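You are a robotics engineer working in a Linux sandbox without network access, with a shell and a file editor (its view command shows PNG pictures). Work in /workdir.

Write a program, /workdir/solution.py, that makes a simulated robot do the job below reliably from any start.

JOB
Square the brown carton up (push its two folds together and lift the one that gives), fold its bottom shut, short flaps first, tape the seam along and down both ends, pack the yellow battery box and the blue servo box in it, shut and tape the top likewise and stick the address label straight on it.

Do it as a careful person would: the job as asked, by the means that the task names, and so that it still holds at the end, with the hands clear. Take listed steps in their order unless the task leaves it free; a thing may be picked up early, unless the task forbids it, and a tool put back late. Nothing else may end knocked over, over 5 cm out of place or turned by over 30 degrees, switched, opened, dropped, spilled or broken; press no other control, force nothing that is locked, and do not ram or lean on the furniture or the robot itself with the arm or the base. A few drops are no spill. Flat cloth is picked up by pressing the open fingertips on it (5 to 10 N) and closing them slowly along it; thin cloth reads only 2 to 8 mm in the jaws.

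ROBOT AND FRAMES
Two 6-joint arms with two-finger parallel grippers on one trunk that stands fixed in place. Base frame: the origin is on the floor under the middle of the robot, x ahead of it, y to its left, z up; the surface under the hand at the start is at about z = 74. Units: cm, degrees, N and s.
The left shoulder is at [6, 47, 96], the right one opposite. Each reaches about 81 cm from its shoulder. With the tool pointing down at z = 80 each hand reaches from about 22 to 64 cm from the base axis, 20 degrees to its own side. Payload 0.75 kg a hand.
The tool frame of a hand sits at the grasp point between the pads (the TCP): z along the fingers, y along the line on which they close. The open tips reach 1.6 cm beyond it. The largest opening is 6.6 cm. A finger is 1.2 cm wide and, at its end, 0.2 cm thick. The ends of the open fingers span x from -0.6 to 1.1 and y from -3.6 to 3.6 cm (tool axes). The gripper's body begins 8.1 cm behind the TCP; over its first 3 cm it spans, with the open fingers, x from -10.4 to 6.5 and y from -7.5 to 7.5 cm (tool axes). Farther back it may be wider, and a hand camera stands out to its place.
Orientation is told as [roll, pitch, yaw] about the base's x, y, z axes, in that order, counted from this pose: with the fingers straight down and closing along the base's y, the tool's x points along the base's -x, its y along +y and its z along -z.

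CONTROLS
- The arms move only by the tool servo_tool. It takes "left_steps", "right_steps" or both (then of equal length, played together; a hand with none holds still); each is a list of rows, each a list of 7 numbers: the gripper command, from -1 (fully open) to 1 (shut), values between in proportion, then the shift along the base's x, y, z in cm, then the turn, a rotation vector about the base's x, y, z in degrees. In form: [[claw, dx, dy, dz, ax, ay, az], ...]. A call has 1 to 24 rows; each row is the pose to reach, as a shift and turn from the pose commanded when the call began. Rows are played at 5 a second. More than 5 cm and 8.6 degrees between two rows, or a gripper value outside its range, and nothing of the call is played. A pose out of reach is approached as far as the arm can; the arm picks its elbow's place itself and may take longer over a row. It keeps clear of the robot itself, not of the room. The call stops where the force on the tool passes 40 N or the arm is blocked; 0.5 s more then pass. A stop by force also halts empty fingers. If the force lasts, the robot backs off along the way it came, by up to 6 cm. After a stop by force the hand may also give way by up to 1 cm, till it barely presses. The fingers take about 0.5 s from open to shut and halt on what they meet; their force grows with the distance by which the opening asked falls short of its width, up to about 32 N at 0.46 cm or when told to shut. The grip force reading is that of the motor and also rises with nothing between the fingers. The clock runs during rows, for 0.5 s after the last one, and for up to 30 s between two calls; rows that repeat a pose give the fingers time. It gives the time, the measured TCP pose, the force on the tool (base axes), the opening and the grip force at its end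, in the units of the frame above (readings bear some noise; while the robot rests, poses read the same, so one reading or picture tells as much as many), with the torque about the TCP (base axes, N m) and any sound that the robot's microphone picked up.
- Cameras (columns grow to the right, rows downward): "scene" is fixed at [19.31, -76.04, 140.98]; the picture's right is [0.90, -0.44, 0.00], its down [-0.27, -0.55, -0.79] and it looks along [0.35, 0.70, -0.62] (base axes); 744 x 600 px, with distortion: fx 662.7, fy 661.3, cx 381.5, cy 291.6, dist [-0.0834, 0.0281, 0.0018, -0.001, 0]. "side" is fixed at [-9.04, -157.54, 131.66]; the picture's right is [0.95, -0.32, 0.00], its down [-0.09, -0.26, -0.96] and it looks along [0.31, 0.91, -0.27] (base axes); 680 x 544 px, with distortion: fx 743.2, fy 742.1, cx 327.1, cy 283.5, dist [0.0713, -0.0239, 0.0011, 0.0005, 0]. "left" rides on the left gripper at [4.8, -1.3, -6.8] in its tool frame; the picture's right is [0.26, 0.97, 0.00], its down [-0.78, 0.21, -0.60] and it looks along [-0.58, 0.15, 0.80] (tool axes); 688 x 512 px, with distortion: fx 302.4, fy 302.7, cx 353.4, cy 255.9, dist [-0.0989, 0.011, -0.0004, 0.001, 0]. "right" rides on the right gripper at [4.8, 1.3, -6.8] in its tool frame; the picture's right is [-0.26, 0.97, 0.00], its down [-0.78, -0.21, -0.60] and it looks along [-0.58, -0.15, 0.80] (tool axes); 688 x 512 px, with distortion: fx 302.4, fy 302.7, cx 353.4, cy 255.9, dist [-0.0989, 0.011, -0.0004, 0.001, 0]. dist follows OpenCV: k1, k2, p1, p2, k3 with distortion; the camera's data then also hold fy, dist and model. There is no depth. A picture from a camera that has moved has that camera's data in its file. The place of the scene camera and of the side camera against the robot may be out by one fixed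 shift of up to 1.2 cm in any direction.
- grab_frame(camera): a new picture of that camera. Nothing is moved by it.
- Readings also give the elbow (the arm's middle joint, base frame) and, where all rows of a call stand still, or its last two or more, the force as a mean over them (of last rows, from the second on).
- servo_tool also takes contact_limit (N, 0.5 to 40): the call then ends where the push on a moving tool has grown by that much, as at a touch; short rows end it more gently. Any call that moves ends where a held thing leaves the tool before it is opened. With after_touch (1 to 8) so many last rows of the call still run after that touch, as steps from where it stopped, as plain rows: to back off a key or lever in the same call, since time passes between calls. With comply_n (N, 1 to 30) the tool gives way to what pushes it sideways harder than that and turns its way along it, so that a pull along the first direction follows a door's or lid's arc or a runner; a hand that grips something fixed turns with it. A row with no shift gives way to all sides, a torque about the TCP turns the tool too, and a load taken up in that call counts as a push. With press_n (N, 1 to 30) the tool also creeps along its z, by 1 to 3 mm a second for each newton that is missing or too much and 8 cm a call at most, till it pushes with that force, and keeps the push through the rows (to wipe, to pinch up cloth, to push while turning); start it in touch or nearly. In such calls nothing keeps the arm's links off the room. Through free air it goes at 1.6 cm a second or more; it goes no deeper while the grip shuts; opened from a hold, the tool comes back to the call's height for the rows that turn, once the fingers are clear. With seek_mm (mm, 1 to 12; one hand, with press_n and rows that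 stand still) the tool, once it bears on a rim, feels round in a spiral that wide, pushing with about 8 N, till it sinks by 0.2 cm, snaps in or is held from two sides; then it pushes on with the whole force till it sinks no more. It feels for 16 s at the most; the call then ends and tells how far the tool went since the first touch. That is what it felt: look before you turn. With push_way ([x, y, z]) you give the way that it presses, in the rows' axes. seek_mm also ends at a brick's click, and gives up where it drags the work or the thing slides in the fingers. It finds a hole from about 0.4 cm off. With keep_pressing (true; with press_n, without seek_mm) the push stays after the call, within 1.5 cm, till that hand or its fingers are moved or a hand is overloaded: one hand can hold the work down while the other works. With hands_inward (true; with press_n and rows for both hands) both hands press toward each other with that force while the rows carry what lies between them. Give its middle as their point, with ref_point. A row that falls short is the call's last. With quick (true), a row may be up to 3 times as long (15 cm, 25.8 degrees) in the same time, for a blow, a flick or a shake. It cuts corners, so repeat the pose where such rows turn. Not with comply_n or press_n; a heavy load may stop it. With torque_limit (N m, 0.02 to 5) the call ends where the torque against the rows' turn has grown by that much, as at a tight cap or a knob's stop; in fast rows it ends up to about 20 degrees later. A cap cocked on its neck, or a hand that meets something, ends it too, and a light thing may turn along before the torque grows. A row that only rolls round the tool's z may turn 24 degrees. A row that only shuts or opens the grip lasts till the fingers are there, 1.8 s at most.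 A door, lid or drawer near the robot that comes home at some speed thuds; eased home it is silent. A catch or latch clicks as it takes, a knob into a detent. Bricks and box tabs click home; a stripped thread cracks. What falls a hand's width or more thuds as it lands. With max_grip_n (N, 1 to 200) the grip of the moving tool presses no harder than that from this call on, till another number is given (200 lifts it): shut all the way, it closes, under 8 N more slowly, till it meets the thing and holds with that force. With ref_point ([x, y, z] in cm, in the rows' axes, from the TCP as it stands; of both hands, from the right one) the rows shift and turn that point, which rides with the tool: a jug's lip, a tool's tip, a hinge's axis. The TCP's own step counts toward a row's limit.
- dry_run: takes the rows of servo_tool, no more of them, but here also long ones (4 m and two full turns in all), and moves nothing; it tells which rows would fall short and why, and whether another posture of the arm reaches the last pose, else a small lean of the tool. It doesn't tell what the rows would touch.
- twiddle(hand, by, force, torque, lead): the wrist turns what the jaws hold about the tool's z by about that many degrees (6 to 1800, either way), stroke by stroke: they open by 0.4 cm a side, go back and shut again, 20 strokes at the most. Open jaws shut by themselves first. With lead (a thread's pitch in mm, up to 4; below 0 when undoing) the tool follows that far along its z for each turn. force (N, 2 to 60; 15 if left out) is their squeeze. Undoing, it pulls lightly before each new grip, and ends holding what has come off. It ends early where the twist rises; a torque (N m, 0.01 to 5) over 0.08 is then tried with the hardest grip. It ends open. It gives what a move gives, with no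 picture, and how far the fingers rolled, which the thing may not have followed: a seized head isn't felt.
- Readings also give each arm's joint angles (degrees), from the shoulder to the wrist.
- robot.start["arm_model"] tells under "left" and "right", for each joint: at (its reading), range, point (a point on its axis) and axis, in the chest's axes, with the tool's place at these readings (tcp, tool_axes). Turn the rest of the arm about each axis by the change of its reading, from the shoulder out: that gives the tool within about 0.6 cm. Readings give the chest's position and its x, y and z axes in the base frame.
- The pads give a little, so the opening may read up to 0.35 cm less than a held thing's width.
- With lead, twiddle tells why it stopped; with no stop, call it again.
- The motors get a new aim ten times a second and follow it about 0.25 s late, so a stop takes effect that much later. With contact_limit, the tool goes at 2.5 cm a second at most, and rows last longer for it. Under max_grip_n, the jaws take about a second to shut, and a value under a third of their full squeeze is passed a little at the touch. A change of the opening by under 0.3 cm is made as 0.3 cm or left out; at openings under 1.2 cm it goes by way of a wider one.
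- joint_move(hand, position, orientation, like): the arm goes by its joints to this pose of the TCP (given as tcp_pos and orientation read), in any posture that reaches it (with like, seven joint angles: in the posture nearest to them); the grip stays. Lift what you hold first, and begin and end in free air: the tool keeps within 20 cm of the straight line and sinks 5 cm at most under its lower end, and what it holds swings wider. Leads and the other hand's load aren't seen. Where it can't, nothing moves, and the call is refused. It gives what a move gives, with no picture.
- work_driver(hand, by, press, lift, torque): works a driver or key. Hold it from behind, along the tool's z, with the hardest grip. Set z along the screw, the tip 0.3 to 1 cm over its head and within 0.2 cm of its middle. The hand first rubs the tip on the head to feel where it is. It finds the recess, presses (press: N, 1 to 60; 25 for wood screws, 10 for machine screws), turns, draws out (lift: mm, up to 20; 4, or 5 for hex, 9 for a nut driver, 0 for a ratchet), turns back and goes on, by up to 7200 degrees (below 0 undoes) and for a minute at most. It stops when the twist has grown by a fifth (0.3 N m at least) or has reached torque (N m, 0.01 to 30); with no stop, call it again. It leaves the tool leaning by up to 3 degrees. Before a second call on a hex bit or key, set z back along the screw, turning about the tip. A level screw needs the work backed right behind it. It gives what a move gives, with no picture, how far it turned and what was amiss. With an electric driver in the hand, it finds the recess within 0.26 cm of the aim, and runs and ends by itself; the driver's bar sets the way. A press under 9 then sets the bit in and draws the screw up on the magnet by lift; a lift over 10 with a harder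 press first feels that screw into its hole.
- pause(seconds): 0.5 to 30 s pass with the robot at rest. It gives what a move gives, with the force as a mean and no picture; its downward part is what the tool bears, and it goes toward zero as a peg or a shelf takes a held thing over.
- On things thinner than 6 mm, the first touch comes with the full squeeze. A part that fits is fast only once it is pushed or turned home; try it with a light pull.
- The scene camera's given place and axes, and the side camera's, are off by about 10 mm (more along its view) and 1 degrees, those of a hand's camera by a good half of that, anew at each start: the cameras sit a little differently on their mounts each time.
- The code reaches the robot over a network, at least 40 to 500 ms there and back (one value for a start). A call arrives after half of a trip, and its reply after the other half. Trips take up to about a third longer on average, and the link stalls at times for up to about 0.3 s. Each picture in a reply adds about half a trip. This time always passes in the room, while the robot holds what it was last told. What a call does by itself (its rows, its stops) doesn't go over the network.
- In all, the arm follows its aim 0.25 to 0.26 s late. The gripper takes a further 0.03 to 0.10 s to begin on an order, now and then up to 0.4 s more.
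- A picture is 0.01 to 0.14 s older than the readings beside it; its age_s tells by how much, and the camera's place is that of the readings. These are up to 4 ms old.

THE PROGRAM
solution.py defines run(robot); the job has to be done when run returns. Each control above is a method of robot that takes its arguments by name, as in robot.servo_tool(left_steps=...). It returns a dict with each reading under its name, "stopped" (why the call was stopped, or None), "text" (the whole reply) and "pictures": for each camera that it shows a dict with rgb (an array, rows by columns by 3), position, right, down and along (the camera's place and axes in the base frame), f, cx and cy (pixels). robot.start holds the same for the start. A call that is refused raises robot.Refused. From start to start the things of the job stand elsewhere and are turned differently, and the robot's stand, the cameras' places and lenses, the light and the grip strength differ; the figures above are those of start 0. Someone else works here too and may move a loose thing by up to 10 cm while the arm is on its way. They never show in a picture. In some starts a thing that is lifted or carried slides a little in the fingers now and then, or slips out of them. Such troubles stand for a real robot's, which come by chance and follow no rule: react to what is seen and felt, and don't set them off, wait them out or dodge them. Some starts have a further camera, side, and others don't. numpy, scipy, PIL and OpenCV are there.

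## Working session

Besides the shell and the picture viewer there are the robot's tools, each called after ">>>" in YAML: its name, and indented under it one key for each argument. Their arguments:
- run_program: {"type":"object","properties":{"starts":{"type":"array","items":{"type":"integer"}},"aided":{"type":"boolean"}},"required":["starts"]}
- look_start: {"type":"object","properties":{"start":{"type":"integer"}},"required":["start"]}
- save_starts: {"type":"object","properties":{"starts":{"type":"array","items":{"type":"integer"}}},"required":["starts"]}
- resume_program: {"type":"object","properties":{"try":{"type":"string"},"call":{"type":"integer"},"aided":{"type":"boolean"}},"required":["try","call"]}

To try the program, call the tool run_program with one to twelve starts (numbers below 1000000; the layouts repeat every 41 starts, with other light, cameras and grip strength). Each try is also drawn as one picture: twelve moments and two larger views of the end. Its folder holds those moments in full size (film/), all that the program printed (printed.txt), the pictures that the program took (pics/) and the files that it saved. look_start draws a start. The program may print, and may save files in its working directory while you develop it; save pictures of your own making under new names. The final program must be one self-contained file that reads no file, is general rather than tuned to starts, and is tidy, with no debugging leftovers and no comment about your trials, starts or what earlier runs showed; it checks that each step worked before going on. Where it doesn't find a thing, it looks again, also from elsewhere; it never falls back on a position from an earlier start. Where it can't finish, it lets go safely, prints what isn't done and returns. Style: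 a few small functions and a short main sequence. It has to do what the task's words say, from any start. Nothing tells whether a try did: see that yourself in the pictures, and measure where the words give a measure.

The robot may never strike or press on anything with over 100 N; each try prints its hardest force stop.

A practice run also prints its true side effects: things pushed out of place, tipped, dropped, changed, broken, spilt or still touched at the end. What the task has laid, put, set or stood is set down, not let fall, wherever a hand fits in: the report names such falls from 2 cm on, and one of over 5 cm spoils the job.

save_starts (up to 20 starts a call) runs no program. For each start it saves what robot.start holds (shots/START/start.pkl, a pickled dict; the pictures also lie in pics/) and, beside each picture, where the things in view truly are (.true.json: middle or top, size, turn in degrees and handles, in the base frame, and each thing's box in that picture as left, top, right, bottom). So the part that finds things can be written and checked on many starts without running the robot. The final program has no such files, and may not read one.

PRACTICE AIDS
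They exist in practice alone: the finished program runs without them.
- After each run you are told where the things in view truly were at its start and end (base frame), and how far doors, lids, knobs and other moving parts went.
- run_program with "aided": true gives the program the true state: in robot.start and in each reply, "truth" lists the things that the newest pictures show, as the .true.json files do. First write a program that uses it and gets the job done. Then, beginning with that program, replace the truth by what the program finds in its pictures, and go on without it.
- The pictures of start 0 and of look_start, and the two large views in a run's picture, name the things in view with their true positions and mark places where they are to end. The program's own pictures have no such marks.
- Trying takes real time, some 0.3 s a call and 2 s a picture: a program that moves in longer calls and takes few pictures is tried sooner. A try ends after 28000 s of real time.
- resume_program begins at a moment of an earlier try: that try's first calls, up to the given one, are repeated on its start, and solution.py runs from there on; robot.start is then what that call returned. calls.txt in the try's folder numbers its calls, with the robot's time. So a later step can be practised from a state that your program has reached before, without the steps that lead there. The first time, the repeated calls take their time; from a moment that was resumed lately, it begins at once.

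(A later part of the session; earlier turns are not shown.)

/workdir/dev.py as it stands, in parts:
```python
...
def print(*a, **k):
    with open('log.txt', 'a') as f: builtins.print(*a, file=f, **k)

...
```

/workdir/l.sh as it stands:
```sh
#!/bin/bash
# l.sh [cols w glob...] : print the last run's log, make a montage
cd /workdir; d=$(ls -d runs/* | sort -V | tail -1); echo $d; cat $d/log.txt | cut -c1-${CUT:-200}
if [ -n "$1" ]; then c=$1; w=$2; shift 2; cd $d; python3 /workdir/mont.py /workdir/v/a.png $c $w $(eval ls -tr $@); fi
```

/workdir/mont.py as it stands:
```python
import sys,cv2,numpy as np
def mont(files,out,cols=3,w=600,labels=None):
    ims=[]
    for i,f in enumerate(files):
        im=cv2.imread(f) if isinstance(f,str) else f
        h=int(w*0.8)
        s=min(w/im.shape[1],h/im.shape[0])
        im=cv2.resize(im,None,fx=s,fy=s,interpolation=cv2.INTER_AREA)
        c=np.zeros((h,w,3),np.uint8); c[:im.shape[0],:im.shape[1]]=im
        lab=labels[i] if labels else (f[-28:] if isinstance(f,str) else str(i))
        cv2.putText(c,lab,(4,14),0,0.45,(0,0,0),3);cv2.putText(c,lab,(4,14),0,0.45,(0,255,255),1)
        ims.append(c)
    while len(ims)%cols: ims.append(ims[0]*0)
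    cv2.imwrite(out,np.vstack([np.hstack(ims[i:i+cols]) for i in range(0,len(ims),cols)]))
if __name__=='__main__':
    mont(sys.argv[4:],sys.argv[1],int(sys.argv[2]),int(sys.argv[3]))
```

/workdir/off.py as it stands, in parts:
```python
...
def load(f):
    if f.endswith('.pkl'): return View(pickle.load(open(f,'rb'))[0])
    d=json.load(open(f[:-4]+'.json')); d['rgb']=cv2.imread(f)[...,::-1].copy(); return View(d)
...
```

>>> resume_program:
  try: "037_start13"
  call: 100
  aided: true

```text
start 13: the program ran to its end; ended at 263 s after 9 calls; force stops 0; side effects: none; picture: runs/038_start13/film.png
truly, at the start (base frame, cm): brown carton middle [37.1, 2.3, 74.2], turned -90.0 degrees; yellow battery box middle [39.3, 23.6, 75.7], turned -106.0 degrees; brown carton inside top [33.2, 2.3, 81.3], turned -90.0 degrees; blue servo box middle [30.3, 22.1, 75.4], turned 24.0 degrees; address label middle [51.9, 19.0, 81.5], turned -102.0 degrees; brown carton back bottom flap middle [29.0, -11.7, 75.1], turned to 0.0 degrees (shut 90.0, open 0.0); brown carton back wall middle [37.1, -11.7, 75.1], turned to 178.0 degrees (shut 90.0, open 0.0); brown carton right bottom flap middle [29.4, -14.7, 74.4], turned to -0.0 degrees (shut 90.0, open 0.0); brown carton front bottom flap middle [29.0, 2.3, 74.2], turned to 0.0 degrees (shut 90.0, open 0.0); brown carton left bottom flap middle [29.4, 5.3, 74.8], turned to 0.0 degrees (shut 90.0, open 0.0); brown carton right wall middle [37.2, -14.8, 74.4], turned to 2.0 degrees (shut 90.0, open 0.0); brown carton left wall middle [37.1, 5.3, 74.8], turned to 2.0 degrees (shut 90.0, open 0.0); brown carton back top flap middle [45.3, -11.7, 75.1], turned to 0.0 degrees (shut 90.0, open 0.0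); brown carton right top flap middle [44.9, -14.7, 74.4], turned to -0.0 degrees (shut 90.0, open 0.0); brown carton front top flap middle [45.3, 2.3, 74.2], turned to 0.0 degrees (shut 90.0, open 0.0); brown carton left top flap middle [44.9, 5.3, 74.8], turned to 0.0 degrees (shut 90.0, open 0.0)
truly, at the end (base frame, cm): brown carton middle [46.7, -8.4, 74.2], turned -79.0 degrees; yellow battery box middle [39.3, 23.6, 75.7], turned -106.0 degrees; brown carton inside top [42.8, -9.2, 81.3], turned -79.0 degrees; blue servo box middle [30.3, 22.1, 75.4], turned 24.0 degrees; address label middle [51.9, 19.0, 81.5], turned -102.0 degrees; brown carton left wall middle [45.3, -1.5, 80.7], turned to 63.8 degrees (shut 90.0, open 0.0); brown carton left bottom flap middle [37.7, -3.0, 80.7], turned to 0.3 degrees (shut 90.0, open 0.0); brown carton right wall middle [49.2, -21.4, 80.6], turned to 63.8 degrees (shut 90.0, open 0.0); brown carton right bottom flap middle [41.6, -22.8, 80.6], turned to 1.4 degrees (shut 90.0, open 0.0); brown carton left top flap middle [52.9, 0.0, 80.7], turned to 0.0 degrees (shut 90.0, open 0.0); brown carton front bottom flap middle [38.7, -10.0, 74.2], turned to 0.1 degrees (shut 90.0, open 0.0); brown carton right top flap middle [56.8, -19.8, 80.6], turned to 1.2 degrees (shut 90.0, open 0.0); brown carton front top flap middle [54.6, -6.8, 74.2], turned to 0.7 degrees (shut 90.0, open 0.0); brown carton back wall middle [47.8, -14.4, 87.1], turned to 116.2 degrees (shut 90.0, open 0.0); red tape gun middle [43.0, -47.7, 76.9], turned -1.0 degrees; brown carton back bottom flap middle [40.3, -15.9, 88.9], turned to -30.2 degrees (shut 90.0, open 0.0)
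truly, parts that move: brown carton back bottom flap turns from 90 (shut) to 0 (open) degrees: 0 at the start, -34.6 to 0 on the way, -30.2 at the end; brown carton back wall turns from 90 (shut) to 0 (open) degrees: 178 at the start, 68.3 to 178 on the way, 116.2 at the end; brown carton right bottom flap turns from 90 (shut) to 0 (open) degrees: -0 at the start, -0 to 1.4 on the way, 1.4 at the end; brown carton front bottom flap turns from 90 (shut) to 0 (open) degrees: 0 at the start, 0 to 0.1 on the way, 0.1 at the end; brown carton left bottom flap turns from 90 (shut) to 0 (open) degrees: 0 at the start, 0 to 0.3 on the way, 0.3 at the end; brown carton right wall turns from 90 (shut) to 0 (open) degrees: 2 at the start, 2 to 111.7 on the way, 63.8 at the end; brown carton left wall turns from 90 (shut) to 0 (open) degrees: 2 at the start, 2 to 111.7 on the way, 63.8 at the end; brown carton back top flap turns from 90 (shut) to 0 (open) degrees: 0 at the start, -1.2 to 0 on the way, -1.1 at the end
```

```bash
cd /workdir; ./l.sh 2 600 '[ab]_*.png' '../037_start13/b_*.png'
```

```text
runs/038_start13
[102] rel  L[42.37  2.81 76.75] F[-4.  4.  3.] R[ 49.14 -30.47  81.81] F[2. 0. 2.] ang [42.5, 42.5] [46.1, -8.2, 74.2] -79.0 tilt 0
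[103] rel  L[42.39  2.72 76.76] F[-4.  4.  4.] R[ 49.02 -30.54  81.63] F[1. 1. 3.] ang [42.1, 42.1] [46.1, -8.3, 74.2] -79.0 tilt 0
[104] sq  L[42.68  2.98 76.69] F[-5. 11.  5.] R[ 46.96 -15.16  88.44] F[ -9. -22.   6.] ang [111.4, 111.4] [46.7, -9.2, 74.3] -79.0 tilt 1
[105] held  L[42.69  3.02 76.66] F[-5. 11.  6.] R[ 47.1  -15.05  88.42] F[ -4. -19.   6.] ang [111.7, 111.7] [46.8, -9.2, 74.3] -79.0 tilt 1
[106] rel  L[42.66  2.91 76.73] F[-2.  6.  6.] R[ 49.11 -30.56  81.76] F[2. 1. 3.] ang [63.8, 63.8] [46.7, -8.4, 74.2] -79.0 tilt 0
[107] rel  L[42.66  2.9  76.74] F[-1.  6.  7.] R[ 49.02 -30.64  81.56] F[1. 1. 3.] ang [63.8, 63.8] [46.7, -8.4, 74.2] -79.0 tilt 0
CKPT b call 109
```

```bash
cd /workdir; ls; cat lib.py; cat dev.py
```

```text
b.sh
cam.py
dev.py
e.py
fit.py
kin.py
l.sh
lay.py
lib.py
mont.py
off.py
pics
runs
shots
solution.py
start0
summ.py
v
import numpy as np
import cv2
from scipy.spatial.transform import Rotation

DOWN = np.diag([-1.0, 1.0, -1.0])      # tool axes with the fingers straight down
X, Y, UP = np.eye(3)
OPEN, SHUT = -1.0, 1.0
FRICTION = np.array([0.25, 1.0, 0.6, 0, 0.3, 0])   # degrees by which each joint trails its command
JOINT_MIN = np.array([-175, -104, 16, -175, -105, -175])
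JOINT_MAX = np.array([175, 70, 178, 175, 126, 175])


def unit(v):
    v = np.asarray(v, float)
    return v / np.linalg.norm(v)


def turn(axis, deg):
    return Rotation.from_rotvec(unit(axis) * np.radians(deg)).as_matrix()


def rotvec(R):
    return np.degrees(Rotation.from_matrix(R).as_rotvec())


def tool(z, y):
    """Tool axes with the fingers along z, closing along y."""
    z = unit(z)
    y = unit(np.asarray(y, float) - z * np.dot(y, z))
    return np.column_stack([np.cross(y, z), y, z])


def joints(side, p, R, near=None):
    """Joint angles (waist, shoulder, elbow, roll, pitch, roll) for a pose, or None."""
    s = 1 if side == 'right' else -1
    w = np.asarray(p) - 20 * R[:, 2] - [6, -47 * s, 96]
    a1 = np.arctan2(w[1], w[0])
    r, upper = np.hypot(w[0], w[1]), np.hypot(5.95, 30)
    d = np.hypot(r, w[2])
    c = (d * d - upper ** 2 - 900) / (60 * upper)
    if abs(c) > 1:
        return None
    bend, off = np.arccos(c), np.arctan2(5.95, 30)
    a2 = np.arctan2(r, w[2]) - np.arctan2(30 * np.sin(bend), upper + 30 * np.cos(bend)) - off
    a3 = bend + off
    M = (turn(UP, np.degrees(a1)) @ turn([0, 1, 0], np.degrees(a2 + a3))).T @ R
    a5 = np.arccos(np.clip(M[2, 2], -1, 1))
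    a4, a6 = np.arctan2(M[1, 2], M[0, 2]), np.arctan2(M[2, 1], -M[2, 0])
    both = [np.degrees([a1, a2, a3, a4, a5, a6]), np.degrees([a1, a2, a3, a4 + np.pi, -a5, a6 + np.pi])]
    both = [((q + 180) % 360 - 180) * [s, 1, 1, s, 1, s] for q in both]
    return both[0] if near is None else min(both, key=lambda q: np.abs(q - near).sum())


def forward(side, q):
    """The tool's pose at these joint angles."""
    s = 1 if side == 'right' else -1
    a1, a2, a3, a4, a5, a6 = q * np.array([s, 1, 1, s, 1, s])
    upper = turn(UP, a1) @ turn(Y, a2)
    fore = upper @ turn(Y, a3)
    R = fore @ turn(UP, a4) @ turn(Y, a5) @ turn(UP, a6)
    return np.array([6, -47 * s, 96]) + upper @ [5.95, 0, 30] + 30 * fore[:, 2] + 20 * R[:, 2], R


def slack(side, p, R):
    """How many degrees the nearest joint is from its end at this pose (below 0: out of reach)."""
    q = joints(side, p, R)
    return -99.0 if q is None else min(np.min(q - JOINT_MIN), np.min(JOINT_MAX - q))


class Arm:
    def __init__(self, side):
        self.side = side
        self.grip = OPEN
        self.aim_p = self.aim_R = None

    def read(self, r):
        s = self.side
        self.p = np.array(r[s + '_tcp_pos'], float)
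        self.R = Rotation.from_euler('xyz', r[s + '_orientation'], degrees=True).as_matrix() @ DOWN
        self.force = np.array(r.get(s + '_mean force', r[s + '_force']), float)
        self.torque = np.array(r[s + '_ft_torque'], float)
        self.width = r[s + '_width']
        self.q = np.delete(np.array(r[s + '_joint angles'], float), 2)
        if self.aim_p is None:
            self.rest()

    def rest(self):
        """Aim and command are where the tool is."""
        self.aim_p = self.cmd_p = self.p
        self.aim_R = self.cmd_R = self.R
        self.lead = np.zeros(6)

    def sync(self):
        """In free air, what the tool misses its aim by is an error in the command: the next move makes up for it."""
        self.cmd_p = self.cmd_p + self.p - self.aim_p
        self.cmd_R = self.R @ self.aim_R.T @ self.cmd_R

    def rows(self, path, lead):
        """Rows for servo_tool; with lead, each joint is sent ahead by what its friction holds it back."""
        rows, p0, R0 = [], self.cmd_p, self.cmd_R
        q0 = joints(self.side, self.aim_p, self.aim_R, self.q)
        for p, R, grip in path:
            self.aim_p, self.aim_R, self.grip = p, R, grip
            q = joints(self.side, p, R, q0)
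            if q is not None:
                if lead and q0 is not None:
                    self.lead = np.clip(self.lead + 8 * FRICTION * (q - q0), -FRICTION, FRICTION)
                p, R = forward(self.side, q + self.lead)
            self.cmd_p, self.cmd_R, q0 = p, R, q
            rows.append([float(grip), *map(float, p - p0), *map(float, rotvec(R @ R0.T))])
        return rows


class Bot:
    def __init__(self, robot):
        self.robot = robot
        self.L, self.R = Arm('left'), Arm('right')
        self.calls = 0
        self.last = robot.start
        if 'left_tcp_pos' in robot.start:
            self.note(robot.start)

    def note(self, r):
        self.last = r
        self.L.read(r)
        self.R.read(r)
        return r

    def call(self, name, **kw):
        self.calls += 1
        return getattr(self.robot, name)(**kw)

    def pause(self, s=0.5):
        return self.note(self.call('pause', seconds=s))

    def grab(self, camera):
        self.seen = self.call('grab_frame', camera=camera)
        return self.seen['pictures'][camera]

    def play(self, paths, free=False, lead=True, **kw):
        """paths: {arm: [(p, R, grip), ...]}, one pose a row. Gives the reason of a stop, or None."""
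        n = max(len(v) for v in paths.values())
        paths = {a: list(v) + [v[-1]] * (n - len(v)) for a, v in paths.items()}
        for a, v in paths.items():
            for k, (p, R, g) in enumerate(v):
                if slack(a.side, p, R) < 0:
                    print('REACH', a.side, k, len(v), p, R[:, 2], joints(a.side, p, R))
                    break
        feels = 'press_n' in kw or 'comply_n' in kw
        for i in range(0, n, 24):
            rows = {a.side + '_steps': a.rows(v[i:i + 24], lead and not feels) for a, v in paths.items()}
            r = self.note(self.call('servo_tool', **rows, **kw))
            why = r['stopped'] or ('out of reach' if 'out of reach' in r['text'] else None)
            if why:
                'changed by as much' in why or print('STOP', self.calls, why[:150], [l[:200] for l in r['text'].split('\n') if 'reach' in l])
            if why or feels:
                for a in paths:
                    a.rest()
            if why:
                return why
        if free:
            for a in paths:
                a.sync()
        return None

    def go(self, goals, step=2.5, ang=5.5, **kw):
        """goals: {arm: [(p, R, grip), ...]}: way points that the arms pass together (None keeps a value)."""
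        now = {a: (a.aim_p, a.aim_R, a.grip) for a in goals}
        paths = {a: [] for a in goals}
        for k in range(max(len(v) for v in goals.values())):
            to = {}
            for a, v in goals.items():
                g = tuple(v[min(k, len(v) - 1)]) + (None,) * 3
                to[a] = [now[a][i] if g[i] is None else np.asarray(g[i], float) for i in range(3)]
            n = max(max(np.linalg.norm(to[a][0] - now[a][0]) / step,
                        np.linalg.norm(rotvec(to[a][1] @ now[a][1].T)) / ang) for a in goals)
            n = max(1, int(np.ceil(n - 1e-6)))
            for a in goals:
                (p0, R0, _), (p1, R1, g) = now[a], to[a]
                w = np.radians(rotvec(R1 @ R0.T))
                paths[a] += [(p0 + (p1 - p0) * t, Rotation.from_rotvec(w * t).as_matrix() @ R0, float(g))
                             for t in np.arange(1, n + 1) / n]
            now = to
        return self.play(paths, **kw)

    def move(self, arm, p=None, R=None, grip=None, **kw):
        return self.go({arm: [(p, R, grip)]}, **kw)

    def travel(self, goals, **kw):
        """goals: {arm: (p, R, grip)}: a free move in which each joint turns evenly."""
        ends = {}
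        for a, (p, R, grip) in goals.items():
            q0 = joints(a.side, a.aim_p, a.aim_R, a.q)
            ends[a] = (a.q if q0 is None else q0, joints(a.side, p, R), a.grip if grip is None else grip)
        n = 1
        while True:
            paths = {a: [(*forward(a.side, q0 + (q1 - q0) * k / n), g) for k in range(n + 1)]
                     for a, (q0, q1, g) in ends.items()}
            if all(np.linalg.norm(s[0] - t[0]) < 3 and np.linalg.norm(rotvec(s[1] @ t[1].T)) < 6
                   for v in paths.values() for s, t in zip(v, v[1:])):
                return self.play({a: v[1:] for a, v in paths.items()}, free=True, **kw)
            n += 1

    def press(self, arm, force, way=-UP, rows=12, keep=False):
        """The tool creeps along the way until it pushes with that force."""
        return self.play({arm: [(arm.aim_p, arm.aim_R, arm.grip)] * rows}, press_n=force,
                         push_way=[float(v) for v in unit(way)], keep_pressing=keep)

# ---------------------------------------------------------------- development helpers
import pickle, os
np.set_printoptions(precision=2, suppress=True, linewidth=160)
CAMT = {'left': (np.array([4.8, -1.3, -6.8]), np.array([[0.26, 0.97, 0], [-0.78, 0.21, -0.6], [-0.58, 0.15, 0.8]]).T),
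        'right': (np.array([4.8, 1.3, -6.8]), np.array([[-0.26, 0.97, 0], [-0.78, -0.21, -0.6], [-0.58, -0.15, 0.8]]).T)}
def truth(b, r=None):
    r = r or b.last
    return {t['name'].replace('brown carton ', ''): t for t in r.get('truth', [])}
def st(b, tag='', arms='LR'):
    s = f'[{b.calls}] {tag} {str(b.last.get("stopped") or "")[:70]}'
    for n in arms:
        a = getattr(b, n)
        s += f'\n    {n} p={a.p} aim-p={a.aim_p - a.p} dR={rotvec(a.aim_R @ a.R.T).round(1)} F={a.force.round(1)} T={a.torque} w={a.width} q={a.q.round().astype(int)}'
    snd = [l for l in b.last['text'].split('\n') if not l.startswith(('left_', 'right_', 'chest', 'time_s', 'right joints', 'left joints', 'stopped in'))]
    print(s, snd or '')
def snap(b, tag, cams=('scene',)):
    for c in cams:
        pic = b.grab(c)
        cv2.imwrite(f'{tag}_{c}.png', pic['rgb'][..., ::-1])
        pickle.dump((pic, b.last, b.seen.get('truth')), open(f'{tag}_{c}.pkl', 'wb'))
def tr(b, tag='', what=('brown carton',), r=None):
    T = truth(b, r)
    s = tag
    for n, t in sorted(T.items()):
        if 'now' in t: s += f' | {"".join(w[0] for w in n.split())} {t["now"]:.1f}'
    for n in what:
        if n in T: t = T[n]; s += f' || {n} {t.get("centre", t.get("top"))} yaw {t["yaw"]} tilt {t.get("tilt")} z {t.get("foot_top_z")}'
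    print(s)
def ckpt(b, tag, **extra):
    pickle.dump(dict(L=b.L.__dict__, R=b.R.__dict__, calls=b.calls, extra=extra), open(f'ck_{tag}.pkl', 'wb'))
    print('CKPT', tag, 'call', b.calls)
def restore(b, path):
    d = pickle.load(open('/workdir/runs/' + path, 'rb'))
    b.L.__dict__.update(d['L']); b.R.__dict__.update(d['R']); b.calls = d['calls']
    for a in (b.L, b.R):
        if 'cmd_p' not in d[a.side[0].upper()]: a.cmd_p, a.cmd_R, a.lead = a.aim_p, a.aim_R, np.zeros(6)
    return d['extra']
def look_pose(side, at, frm, yhint):
    """tool pose that puts the hand camera at frm, looking to at"""
    c, C = CAMT[side]
    u, _, vt = np.linalg.svd(C); C = u @ vt
    W = tool(np.array(at, float) - frm, yhint); W = np.column_stack([W[:, 1], -W[:, 0], W[:, 2]])
    R = W @ C.T
    return np.array(frm) - R @ c, R
import builtins
def print(*a, **k):
    with open('log.txt', 'a') as f: builtins.print(*a, file=f, **k)

def sf(b, tag=''):
    T = truth(b); c = T.get('brown carton', {})
    print(f'[{b.calls}] {tag} {str(b.last.get("stopped") or "")[:50]} L{b.L.p} F{b.L.force.round()} R{b.R.p} F{b.R.force.round()} ang {[T[n]["now"] for n in ("left wall", "right wall") if n in T]} {c.get("centre")} {c.get("yaw")} tilt {c.get("tilt")}')

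def frame(b):
    t = truth(b)['brown carton']; a = np.radians(t['yaw']); u = np.array([np.cos(a), np.sin(a), 0])
    return np.array([*t['centre'][:2], 74.0]), u, np.cross(UP, u)
def frame(b):
    T = truth(b)
    if 'brown carton' not in T:
        for cam in ('scene', 'right', 'left'):
            b.grab(cam); b.pause(); T = truth(b)
            if 'brown carton' in T: break
    t = T['brown carton']; a = np.radians(t['yaw']); u = np.array([np.cos(a), np.sin(a), 0])
    return np.array([*t['centre'][:2], 74.0]), u, np.cross(UP, u)
TIP = np.array([0, 0, 1.6])
def down(b, a, d=4.5):
    b.move(a, a.aim_p - d * UP, step=0.4, contact_limit=4, lead=False)
```

```bash
cd /workdir; cat cam.py; cat b.sh l.sh; cat e.py; ls runs | tail -5; ls runs/038*; cat lay.py
```

```text
class View:
    """A picture with its camera: projects points and casts rays, in the base frame."""

    def __init__(self, pic):
        self.rgb = np.asarray(pic['rgb'])
        self.p = np.array(pic['position'], float)
        u, _, vt = np.linalg.svd(np.column_stack([pic['right'], pic['down'], pic['along']]))
        self.R = u @ vt
        self.K = np.array([[pic['f'], 0, pic['cx']], [0, pic.get('fy', pic['f']), pic['cy']], [0, 0, 1.0]])
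        self.dist = np.array(pic.get('dist', np.zeros(5)), float)

    def project(self, P):
        c = (np.asarray(P, float) - self.p) @ self.R
        z = np.maximum(c[..., 2], 1e-3)
        x, y = c[..., 0] / z, c[..., 1] / z
        k1, k2, p1, p2, k3 = self.dist
        r2 = np.minimum(x * x + y * y, 3.0)
        k = 1 + r2 * (k1 + r2 * (k2 + r2 * k3))
        xd = x * k + 2 * p1 * x * y + p2 * (r2 + 2 * x * x)
        yd = y * k + p1 * (r2 + 2 * y * y) + 2 * p2 * x * y
        return np.stack([self.K[0, 0] * xd + self.K[0, 2], self.K[1, 1] * yd + self.K[1, 2]], -1)

    def rays(self, uv):
        uv = np.asarray(uv, float)
        stop = (cv2.TERM_CRITERIA_COUNT, 25, 0)
        n = cv2.undistortPointsIter(uv.reshape(-1, 1, 2), self.K, self.dist, None, None, stop).reshape(uv.shape)
        return np.concatenate([n, np.ones(uv.shape[:-1] + (1,))], -1) @ self.R.T

    def on_plane(self, uv, point, normal=UP):
        d = self.rays(uv)
        return self.p + d * (np.dot(np.asarray(point, float) - self.p, normal) / (d @ normal))[..., None]

    def at_height(self, uv, z):
        return self.on_plane(uv, [0, 0, z])

    def sample(self, P, image=None):
        uv = self.project(P).astype(np.float32)
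        return cv2.remap(self.rgb if image is None else image, uv[..., 0], uv[..., 1], cv2.INTER_LINEAR)
#!/bin/bash
cd /workdir; cat lib.py cam.py dev.py "$@" > solution.py; python3 -c "import solution"
#!/bin/bash
# l.sh [cols w glob...] : print the last run's log, make a montage
cd /workdir; d=$(ls -d runs/* | sort -V | tail -1); echo $d; cat $d/log.txt | cut -c1-${CUT:-200}
if [ -n "$1" ]; then c=$1; w=$2; shift 2; cd $d; python3 /workdir/mont.py /workdir/v/a.png $c $w $(eval ls -tr $@); fi
def run(robot):
    b = Bot(robot); L, R = b.L, b.R
    x = restore(b, '037_start13/ck_b.pkl'); c, u, zl, zr = x['c'], x['u'], x['zl'], x['zr']; h = np.cross(UP, u); b.grab('scene')
    def P(a, d, z): return c + a * u + d * h + z * UP
    def pose(tip, Rm): return tip - 1.6 * Rm[:, 2], Rm
    RL = tool(-UP + 0.8 * u, h); RR = tool(-UP - 0.2 * u, -h)
    def at(th, s, pre): t = np.radians(th); return pose(P(10.4 + s - pre + 14 * np.cos(t), -1, zr - 0.9 + 14 * np.sin(t)), RR)
    b.go({R: [at(th, 6, 0) for th in (80, 70, 60, 50, 40, 30)]}, step=1); sf(b, 'rel'); b.pause(5); sf(b, 'rel')
    b.go({R: [at(th, 6, 2) for th in (40, 50, 60, 70, 80, 90, 100, 105)]}, step=1); sf(b, 'sq'); b.pause(20); sf(b, 'held')
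    b.go({R: [at(th, 6, 0) for th in (90, 80, 70, 60, 50, 40, 30)]}, step=1); sf(b, 'rel'); b.pause(5); sf(b, 'rel')
    snap(b, 'b', ['side', 'scene'])
    ckpt(b, 'b', c=c, u=u, zl=zl, zr=zr)
034_start13
035_start13
036_start13
037_start13
038_start13
b_scene.pkl
b_scene.png
b_side.pkl
b_side.png
calls.txt
ck_b.pkl
film
film.png
log.txt
pics
printed.txt
solution.py
import json,numpy as np
def things(s):
    d={}
    for c in ('scene','side','left','right'):
        try:
            for t in json.load(open(f'/workdir/shots/{s}/pics/000_{c}.true.json'))['things']: d[t['name']]=t
        except FileNotFoundError: pass
    return d
if __name__=='__main__':
  for s in range(41):
    d=things(s)
    if 'brown carton' not in d: print(s,'no carton'); continue
    c=np.array(d['brown carton']['centre'][:2]); a=np.radians(d['brown carton']['yaw']); u=np.array([np.cos(a),np.sin(a)]); h=np.array([-u[1],u[0]])
    f=lambda n:'%5.0f,%4.0f'%((np.array(d[n]['centre'][:2])-c)@u,(np.array(d[n]['centre'][:2])-c)@h) if n in d else '     -    '
    print('%2d c=%4.0f,%4.0f yaw %4.0f'%(s,*c,d['brown carton']['yaw']),'gun',f('red tape gun'),'yel',f('yellow battery box'),'blu',f('blue servo box'),'lab',f('address label'), 'gunxy',d.get('red tape gun',{}).get('centre',[0,0])[:2])
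```

View /workdir/start0/pics/000_scene.png

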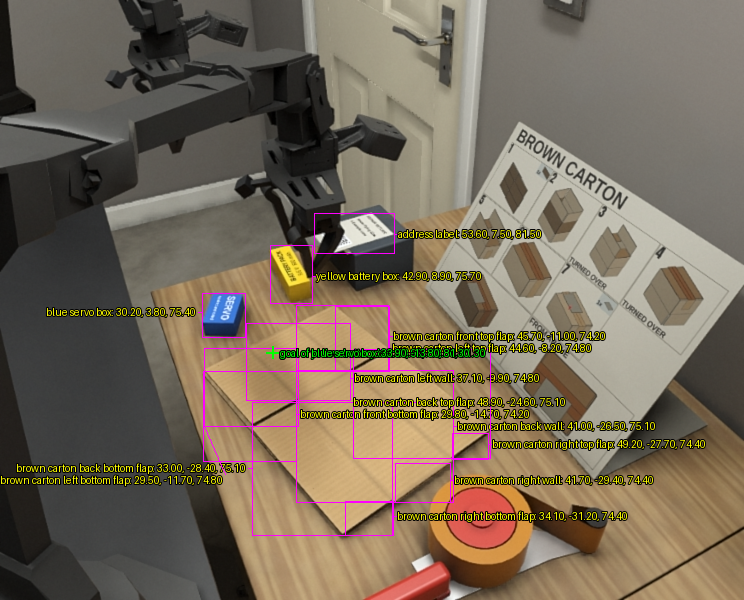

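View /workdir/v/a.png

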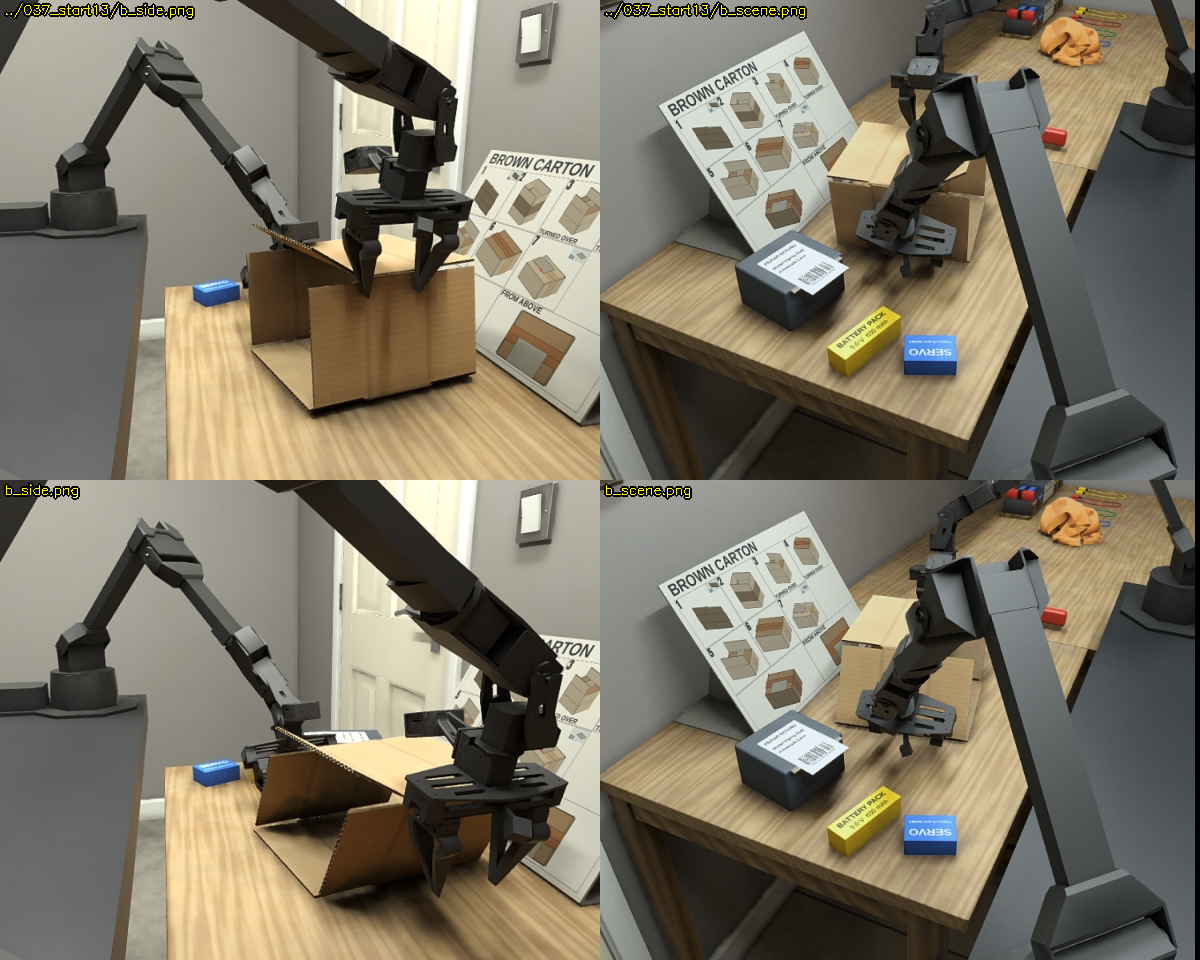

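```bash
cd /workdir; python3 lay.py; cat shots/13/pics/000_scene.true.json | python3 -c "
import json,sys
d=json.load(sys.stdin)
for k,v in d.items():
    if k!='things': print(k,v)
for t in d['things']: print(t)"
```

```text
 0 c=  38, -13 yaw  -77 gun      -     yel   -20,  10 blu   -18,  -4 lab   -16,  20 gunxy [0, 0]
 1 c=  44,   3 yaw  -99 gun    30,  12 yel   -18,  -2 blu   -22, -14 lab   -22,  11 gunxy [51.0, -29.2]
 2 c=  41,  -9 yaw  -98 gun      -     yel   -26,  -5 blu   -18, -15 lab   -25,  12 gunxy [0, 0]
 3 c=  43,  -8 yaw  -84 gun      -     yel   -25,  -1 blu   -25, -10 lab   -21,  16 gunxy [0, 0]
 4 c=  44,  -9 yaw -113 gun      -     yel   -19, -13 blu    -9, -20 lab   -24,   1 gunxy [0, 0]
 5 c=  43, -22 yaw  -83 gun    30,   1 yel   -25,   5 blu   -17,  -7 lab   -20,  14 gunxy [48.1, -51.9]
 6 c=  46,  -5 yaw -105 gun    31,  10 yel   -20,  -8 blu   -19, -18 lab   -24,   1 gunxy [47.6, -37.6]
 7 c=  37, -10 yaw  -95 gun      -     yel   -22,   7 blu   -19,  -5 lab   -18,  19 gunxy [0, 0]
 8 c=  51,  -6 yaw  -93 gun      -     yel    -8, -19 blu   -21, -18 lab   -20,   4 gunxy [0, 0]
 9 c=  46, -13 yaw -117 gun    29,  14 yel   -16, -14 blu   -13, -21 lab   -24,  -1 gunxy [45.8, -45.6]
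10 c=  43, -15 yaw -101 gun      -     yel   -22,  -8 blu   -14, -16 lab   -25,   5 gunxy [0, 0]
11 c=  37, -12 yaw  -93 gun      -     yel   -21,  10 blu   -17,  -2 lab   -22,  25 gunxy [0, 0]
12 c=  40, -10 yaw  -77 gun      -     yel   -17,   7 blu   -18,  -4 lab   -19,  20 gunxy [0, 0]
13 c=  37,   2 yaw  -90 gun      -     yel   -21,   2 blu   -20,  -7 lab   -17,  15 gunxy [0, 0]
14 c=  45,  -6 yaw -118 gun      -     yel   -22,  -8 blu    -8, -18 lab   -28,   3 gunxy [0, 0]
15 c=  44, -10 yaw  -68 gun      -     yel   -14,  14 blu   -25,   4 lab   -14,  27 gunxy [0, 0]
16 no carton
17 c=  40, -15 yaw  -91 gun    31,   5 yel   -25,   4 blu   -22,  -7 lab   -20,  17 gunxy [44.8, -46.2]
18 c=  41,  -5 yaw  -74 gun      -     yel   -21,   2 blu   -27,   4 lab   -16,  20 gunxy [0, 0]
19 c=  46, -12 yaw -102 gun    31,   6 yel   -19,  -2 blu   -16, -12 lab   -25,  12 gunxy [45.2, -44.3]
20 c=  41, -11 yaw  -86 gun      -     yel   -20,   1 blu   -20,  -8 lab   -19,  14 gunxy [0, 0]
21 c=  41,  -6 yaw  -52 gun      -     yel   -16,  17 blu   -22,   6 lab   -10,  26 gunxy [0, 0]
22 c=  31, -10 yaw  -81 gun      -     yel   -20,  10 blu   -20,   2 lab   -18,  23 gunxy [0, 0]
23 c=  47, -21 yaw  -91 gun      -     yel   -18,  -2 blu   -17, -13 lab   -23,   7 gunxy [0, 0]
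24 c=  49,  -4 yaw -136 gun      -     yel   -10, -21 blu    -3, -29 lab   -19,  -8 gunxy [0, 0]
25 c=  34, -13 yaw  -53 gun      -     yel   -11,  17 blu   -18,   7 lab    -6,  25 gunxy [0, 0]
26 c=  48,  -4 yaw  -90 gun      -     yel   -23,  -9 blu   -15,  -9 lab   -22,  15 gunxy [0, 0]
27 c=  43, -14 yaw  -90 gun      -     yel   -18,   1 blu   -18, -11 lab   -22,  15 gunxy [0, 0]
28 c=  41, -12 yaw  -74 gun      -     yel   -18,   7 blu   -20,  -4 lab   -14,  23 gunxy [0, 0]
29 c=  47, -12 yaw -117 gun    30,  15 yel   -15, -11 blu    -9, -20 lab   -25,   6 gunxy [47.0, -45.4]
30 c=  37,   3 yaw  -75 gun      -     yel   -18,  13 blu   -16,   5 lab   -11,  24 gunxy [0, 0]
31 c=  50,  -3 yaw  -90 gun    35,  -2 yel   -12, -14 blu   -21, -14 lab   -19,   6 gunxy [47.7, -37.3]
32 c=  43, -14 yaw  -90 gun      -     yel   -18,   4 blu   -24,  -9 lab   -22,  15 gunxy [0, 0]
33 c=  43, -14 yaw  -86 gun      -     yel   -22,   6 blu   -15, -11 lab   -21,  22 gunxy [0, 0]
34 c=  28,  -4 yaw  -86 gun      -     yel   -18,  12 blu     2,  21 lab   -22,  25 gunxy [0, 0]
35 c=  47, -16 yaw  -87 gun      -     yel   -16,  -9 blu   -26, -12 lab   -22,   8 gunxy [0, 0]
36 c=  43, -14 yaw  -78 gun      -     yel   -21,  12 blu   -19,   2 lab   -18,  24 gunxy [0, 0]
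37 c=  41, -15 yaw  -89 gun    30,   3 yel   -19,   3 blu   -16,  -9 lab   -23,  19 gunxy [44.9, -44.7]
38 c=  39,   1 yaw -100 gun      -     yel   -16,   8 blu    -1,  20 lab   -20,  16 gunxy [0, 0]
39 c=  41, -11 yaw  -80 gun      -     yel   -20,   7 blu   -22,  -6 lab   -14,  19 gunxy [0, 0]
40 c=  45,  -6 yaw  -70 gun      -     yel   -22,   4 blu   -24,  -4 lab   -18,  15 gunxy [0, 0]
time_s 0.0
{'name': 'brown carton', 'centre': [37.1, 2.3, 74.2], 'size': [20.0, 9.1, 0.4], 'yaw': -90.0, 'tilt': 0, 'foot_top_z': [74.0, 74.3], 'box': [358, 320, 469, 391]}
{'name': 'yellow battery box', 'centre': [39.3, 23.6, 75.7], 'size': [11.0, 3.5, 3.5], 'yaw': -106.0, 'tilt': 0, 'foot_top_z': [74.0, 77.5], 'box': [284, 382, 376, 472]}
{'name': 'brown carton inside', 'top': [33.2, 2.3, 81.3], 'size': [18.8, 12.8], 'yaw': -90.0}
{'name': 'blue servo box', 'centre': [30.3, 22.1, 75.4], 'size': [7.0, 4.8, 2.8], 'yaw': 24.0, 'tilt': 0, 'foot_top_z': [74.0, 76.8], 'box': [380, 419, 447, 469]}
{'name': 'address label', 'centre': [51.9, 19.0, 81.5], 'size': [7.6, 11.4, 0.0], 'yaw': -102.0, 'tilt': 0, 'foot_top_z': [81.4, 81.6], 'box': [196, 300, 312, 369]}
{'name': 'brown carton back bottom flap', 'centre': [29.0, -11.7, 75.1], 'handles': [[26.3, -15.0, 75.1]], 'moves': 'turns', 'axis': [0.0, -1.0, 0.0], 'pivot': [32.6, -11.7, 75.1], 'now': 0.0, 'shut_open': [90.0, 0.0], 'box': [468, 250, 555, 334]}
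{'name': 'brown carton back wall', 'centre': [37.1, -11.7, 75.1], 'moves': 'turns', 'axis': [-1.0, 0.0, 0.0], 'pivot': [37.2, -21.7, 74.9], 'now': 178.0, 'shut_open': [90.0, 0.0], 'box': [403, 236, 511, 321]}
{'name': 'brown carton right bottom flap', 'centre': [29.4, -14.7, 74.4], 'handles': [[26.7, -12.5, 74.3]], 'moves': 'turns', 'axis': [0.0, 1.0, -0.03], 'pivot': [33.0, -14.7, 74.4], 'now': -0.0, 'shut_open': [90.0, 0.0]}
{'name': 'brown carton front bottom flap', 'centre': [29.0, 2.3, 74.2], 'handles': [[26.3, 5.5, 74.2]], 'moves': 'turns', 'axis': [0.0, 1.0, 0.0], 'pivot': [32.6, 2.3, 74.2], 'now': 0.0, 'shut_open': [90.0, 0.0], 'box': [427, 315, 529, 407]}
{'name': 'brown carton left bottom flap', 'centre': [29.4, 5.3, 74.8], 'handles': [[26.7, 3.0, 74.9]], 'moves': 'turns', 'axis': [0.0, -1.0, 0.03], 'pivot': [33.0, 5.3, 74.8], 'now': 0.0, 'shut_open': [90.0, 0.0], 'box': [425, 320, 514, 403]}
{'name': 'brown carton right wall', 'centre': [37.2, -14.8, 74.4], 'moves': 'turns', 'axis': [-1.0, 0.0, 0.0], 'pivot': [37.1, -7.7, 74.3], 'now': 2.0, 'shut_open': [90.0, 0.0]}
{'name': 'brown carton left wall', 'centre': [37.1, 5.3, 74.8], 'moves': 'turns', 'axis': [-1.0, 0.0, 0.0], 'pivot': [37.1, -1.7, 74.9], 'now': 2.0, 'shut_open': [90.0, 0.0], 'box': [361, 304, 464, 388]}
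{'name': 'brown carton back top flap', 'centre': [45.3, -11.7, 75.1], 'handles': [[48.0, -11.7, 75.1]], 'moves': 'turns', 'axis': [0.0, 1.0, 0.0], 'pivot': [41.7, -11.7, 75.1], 'now': 0.0, 'shut_open': [90.0, 0.0], 'box': [358, 228, 453, 304]}
{'name': 'brown carton right top flap', 'centre': [44.9, -14.7, 74.4], 'handles': [[47.6, -14.7, 74.4]], 'moves': 'turns', 'axis': [0.0, -1.0, 0.03], 'pivot': [41.3, -14.7, 74.4], 'now': -0.0, 'shut_open': [90.0, 0.0]}
{'name': 'brown carton front top flap', 'centre': [45.3, 2.3, 74.2], 'handles': [[48.0, 2.3, 74.2]], 'moves': 'turns', 'axis': [0.0, -1.0, 0.0], 'pivot': [41.7, 2.3, 74.2], 'now': 0.0, 'shut_open': [90.0, 0.0], 'box': [310, 292, 403, 369]}
{'name': 'brown carton left top flap', 'centre': [44.9, 5.3, 74.8], 'handles': [[47.6, 5.3, 74.8]], 'moves': 'turns', 'axis': [0.0, 1.0, -0.03], 'pivot': [41.3, 5.3, 74.8], 'now': 0.0, 'shut_open': [90.0, 0.0], 'box': [312, 293, 405, 367]}
```

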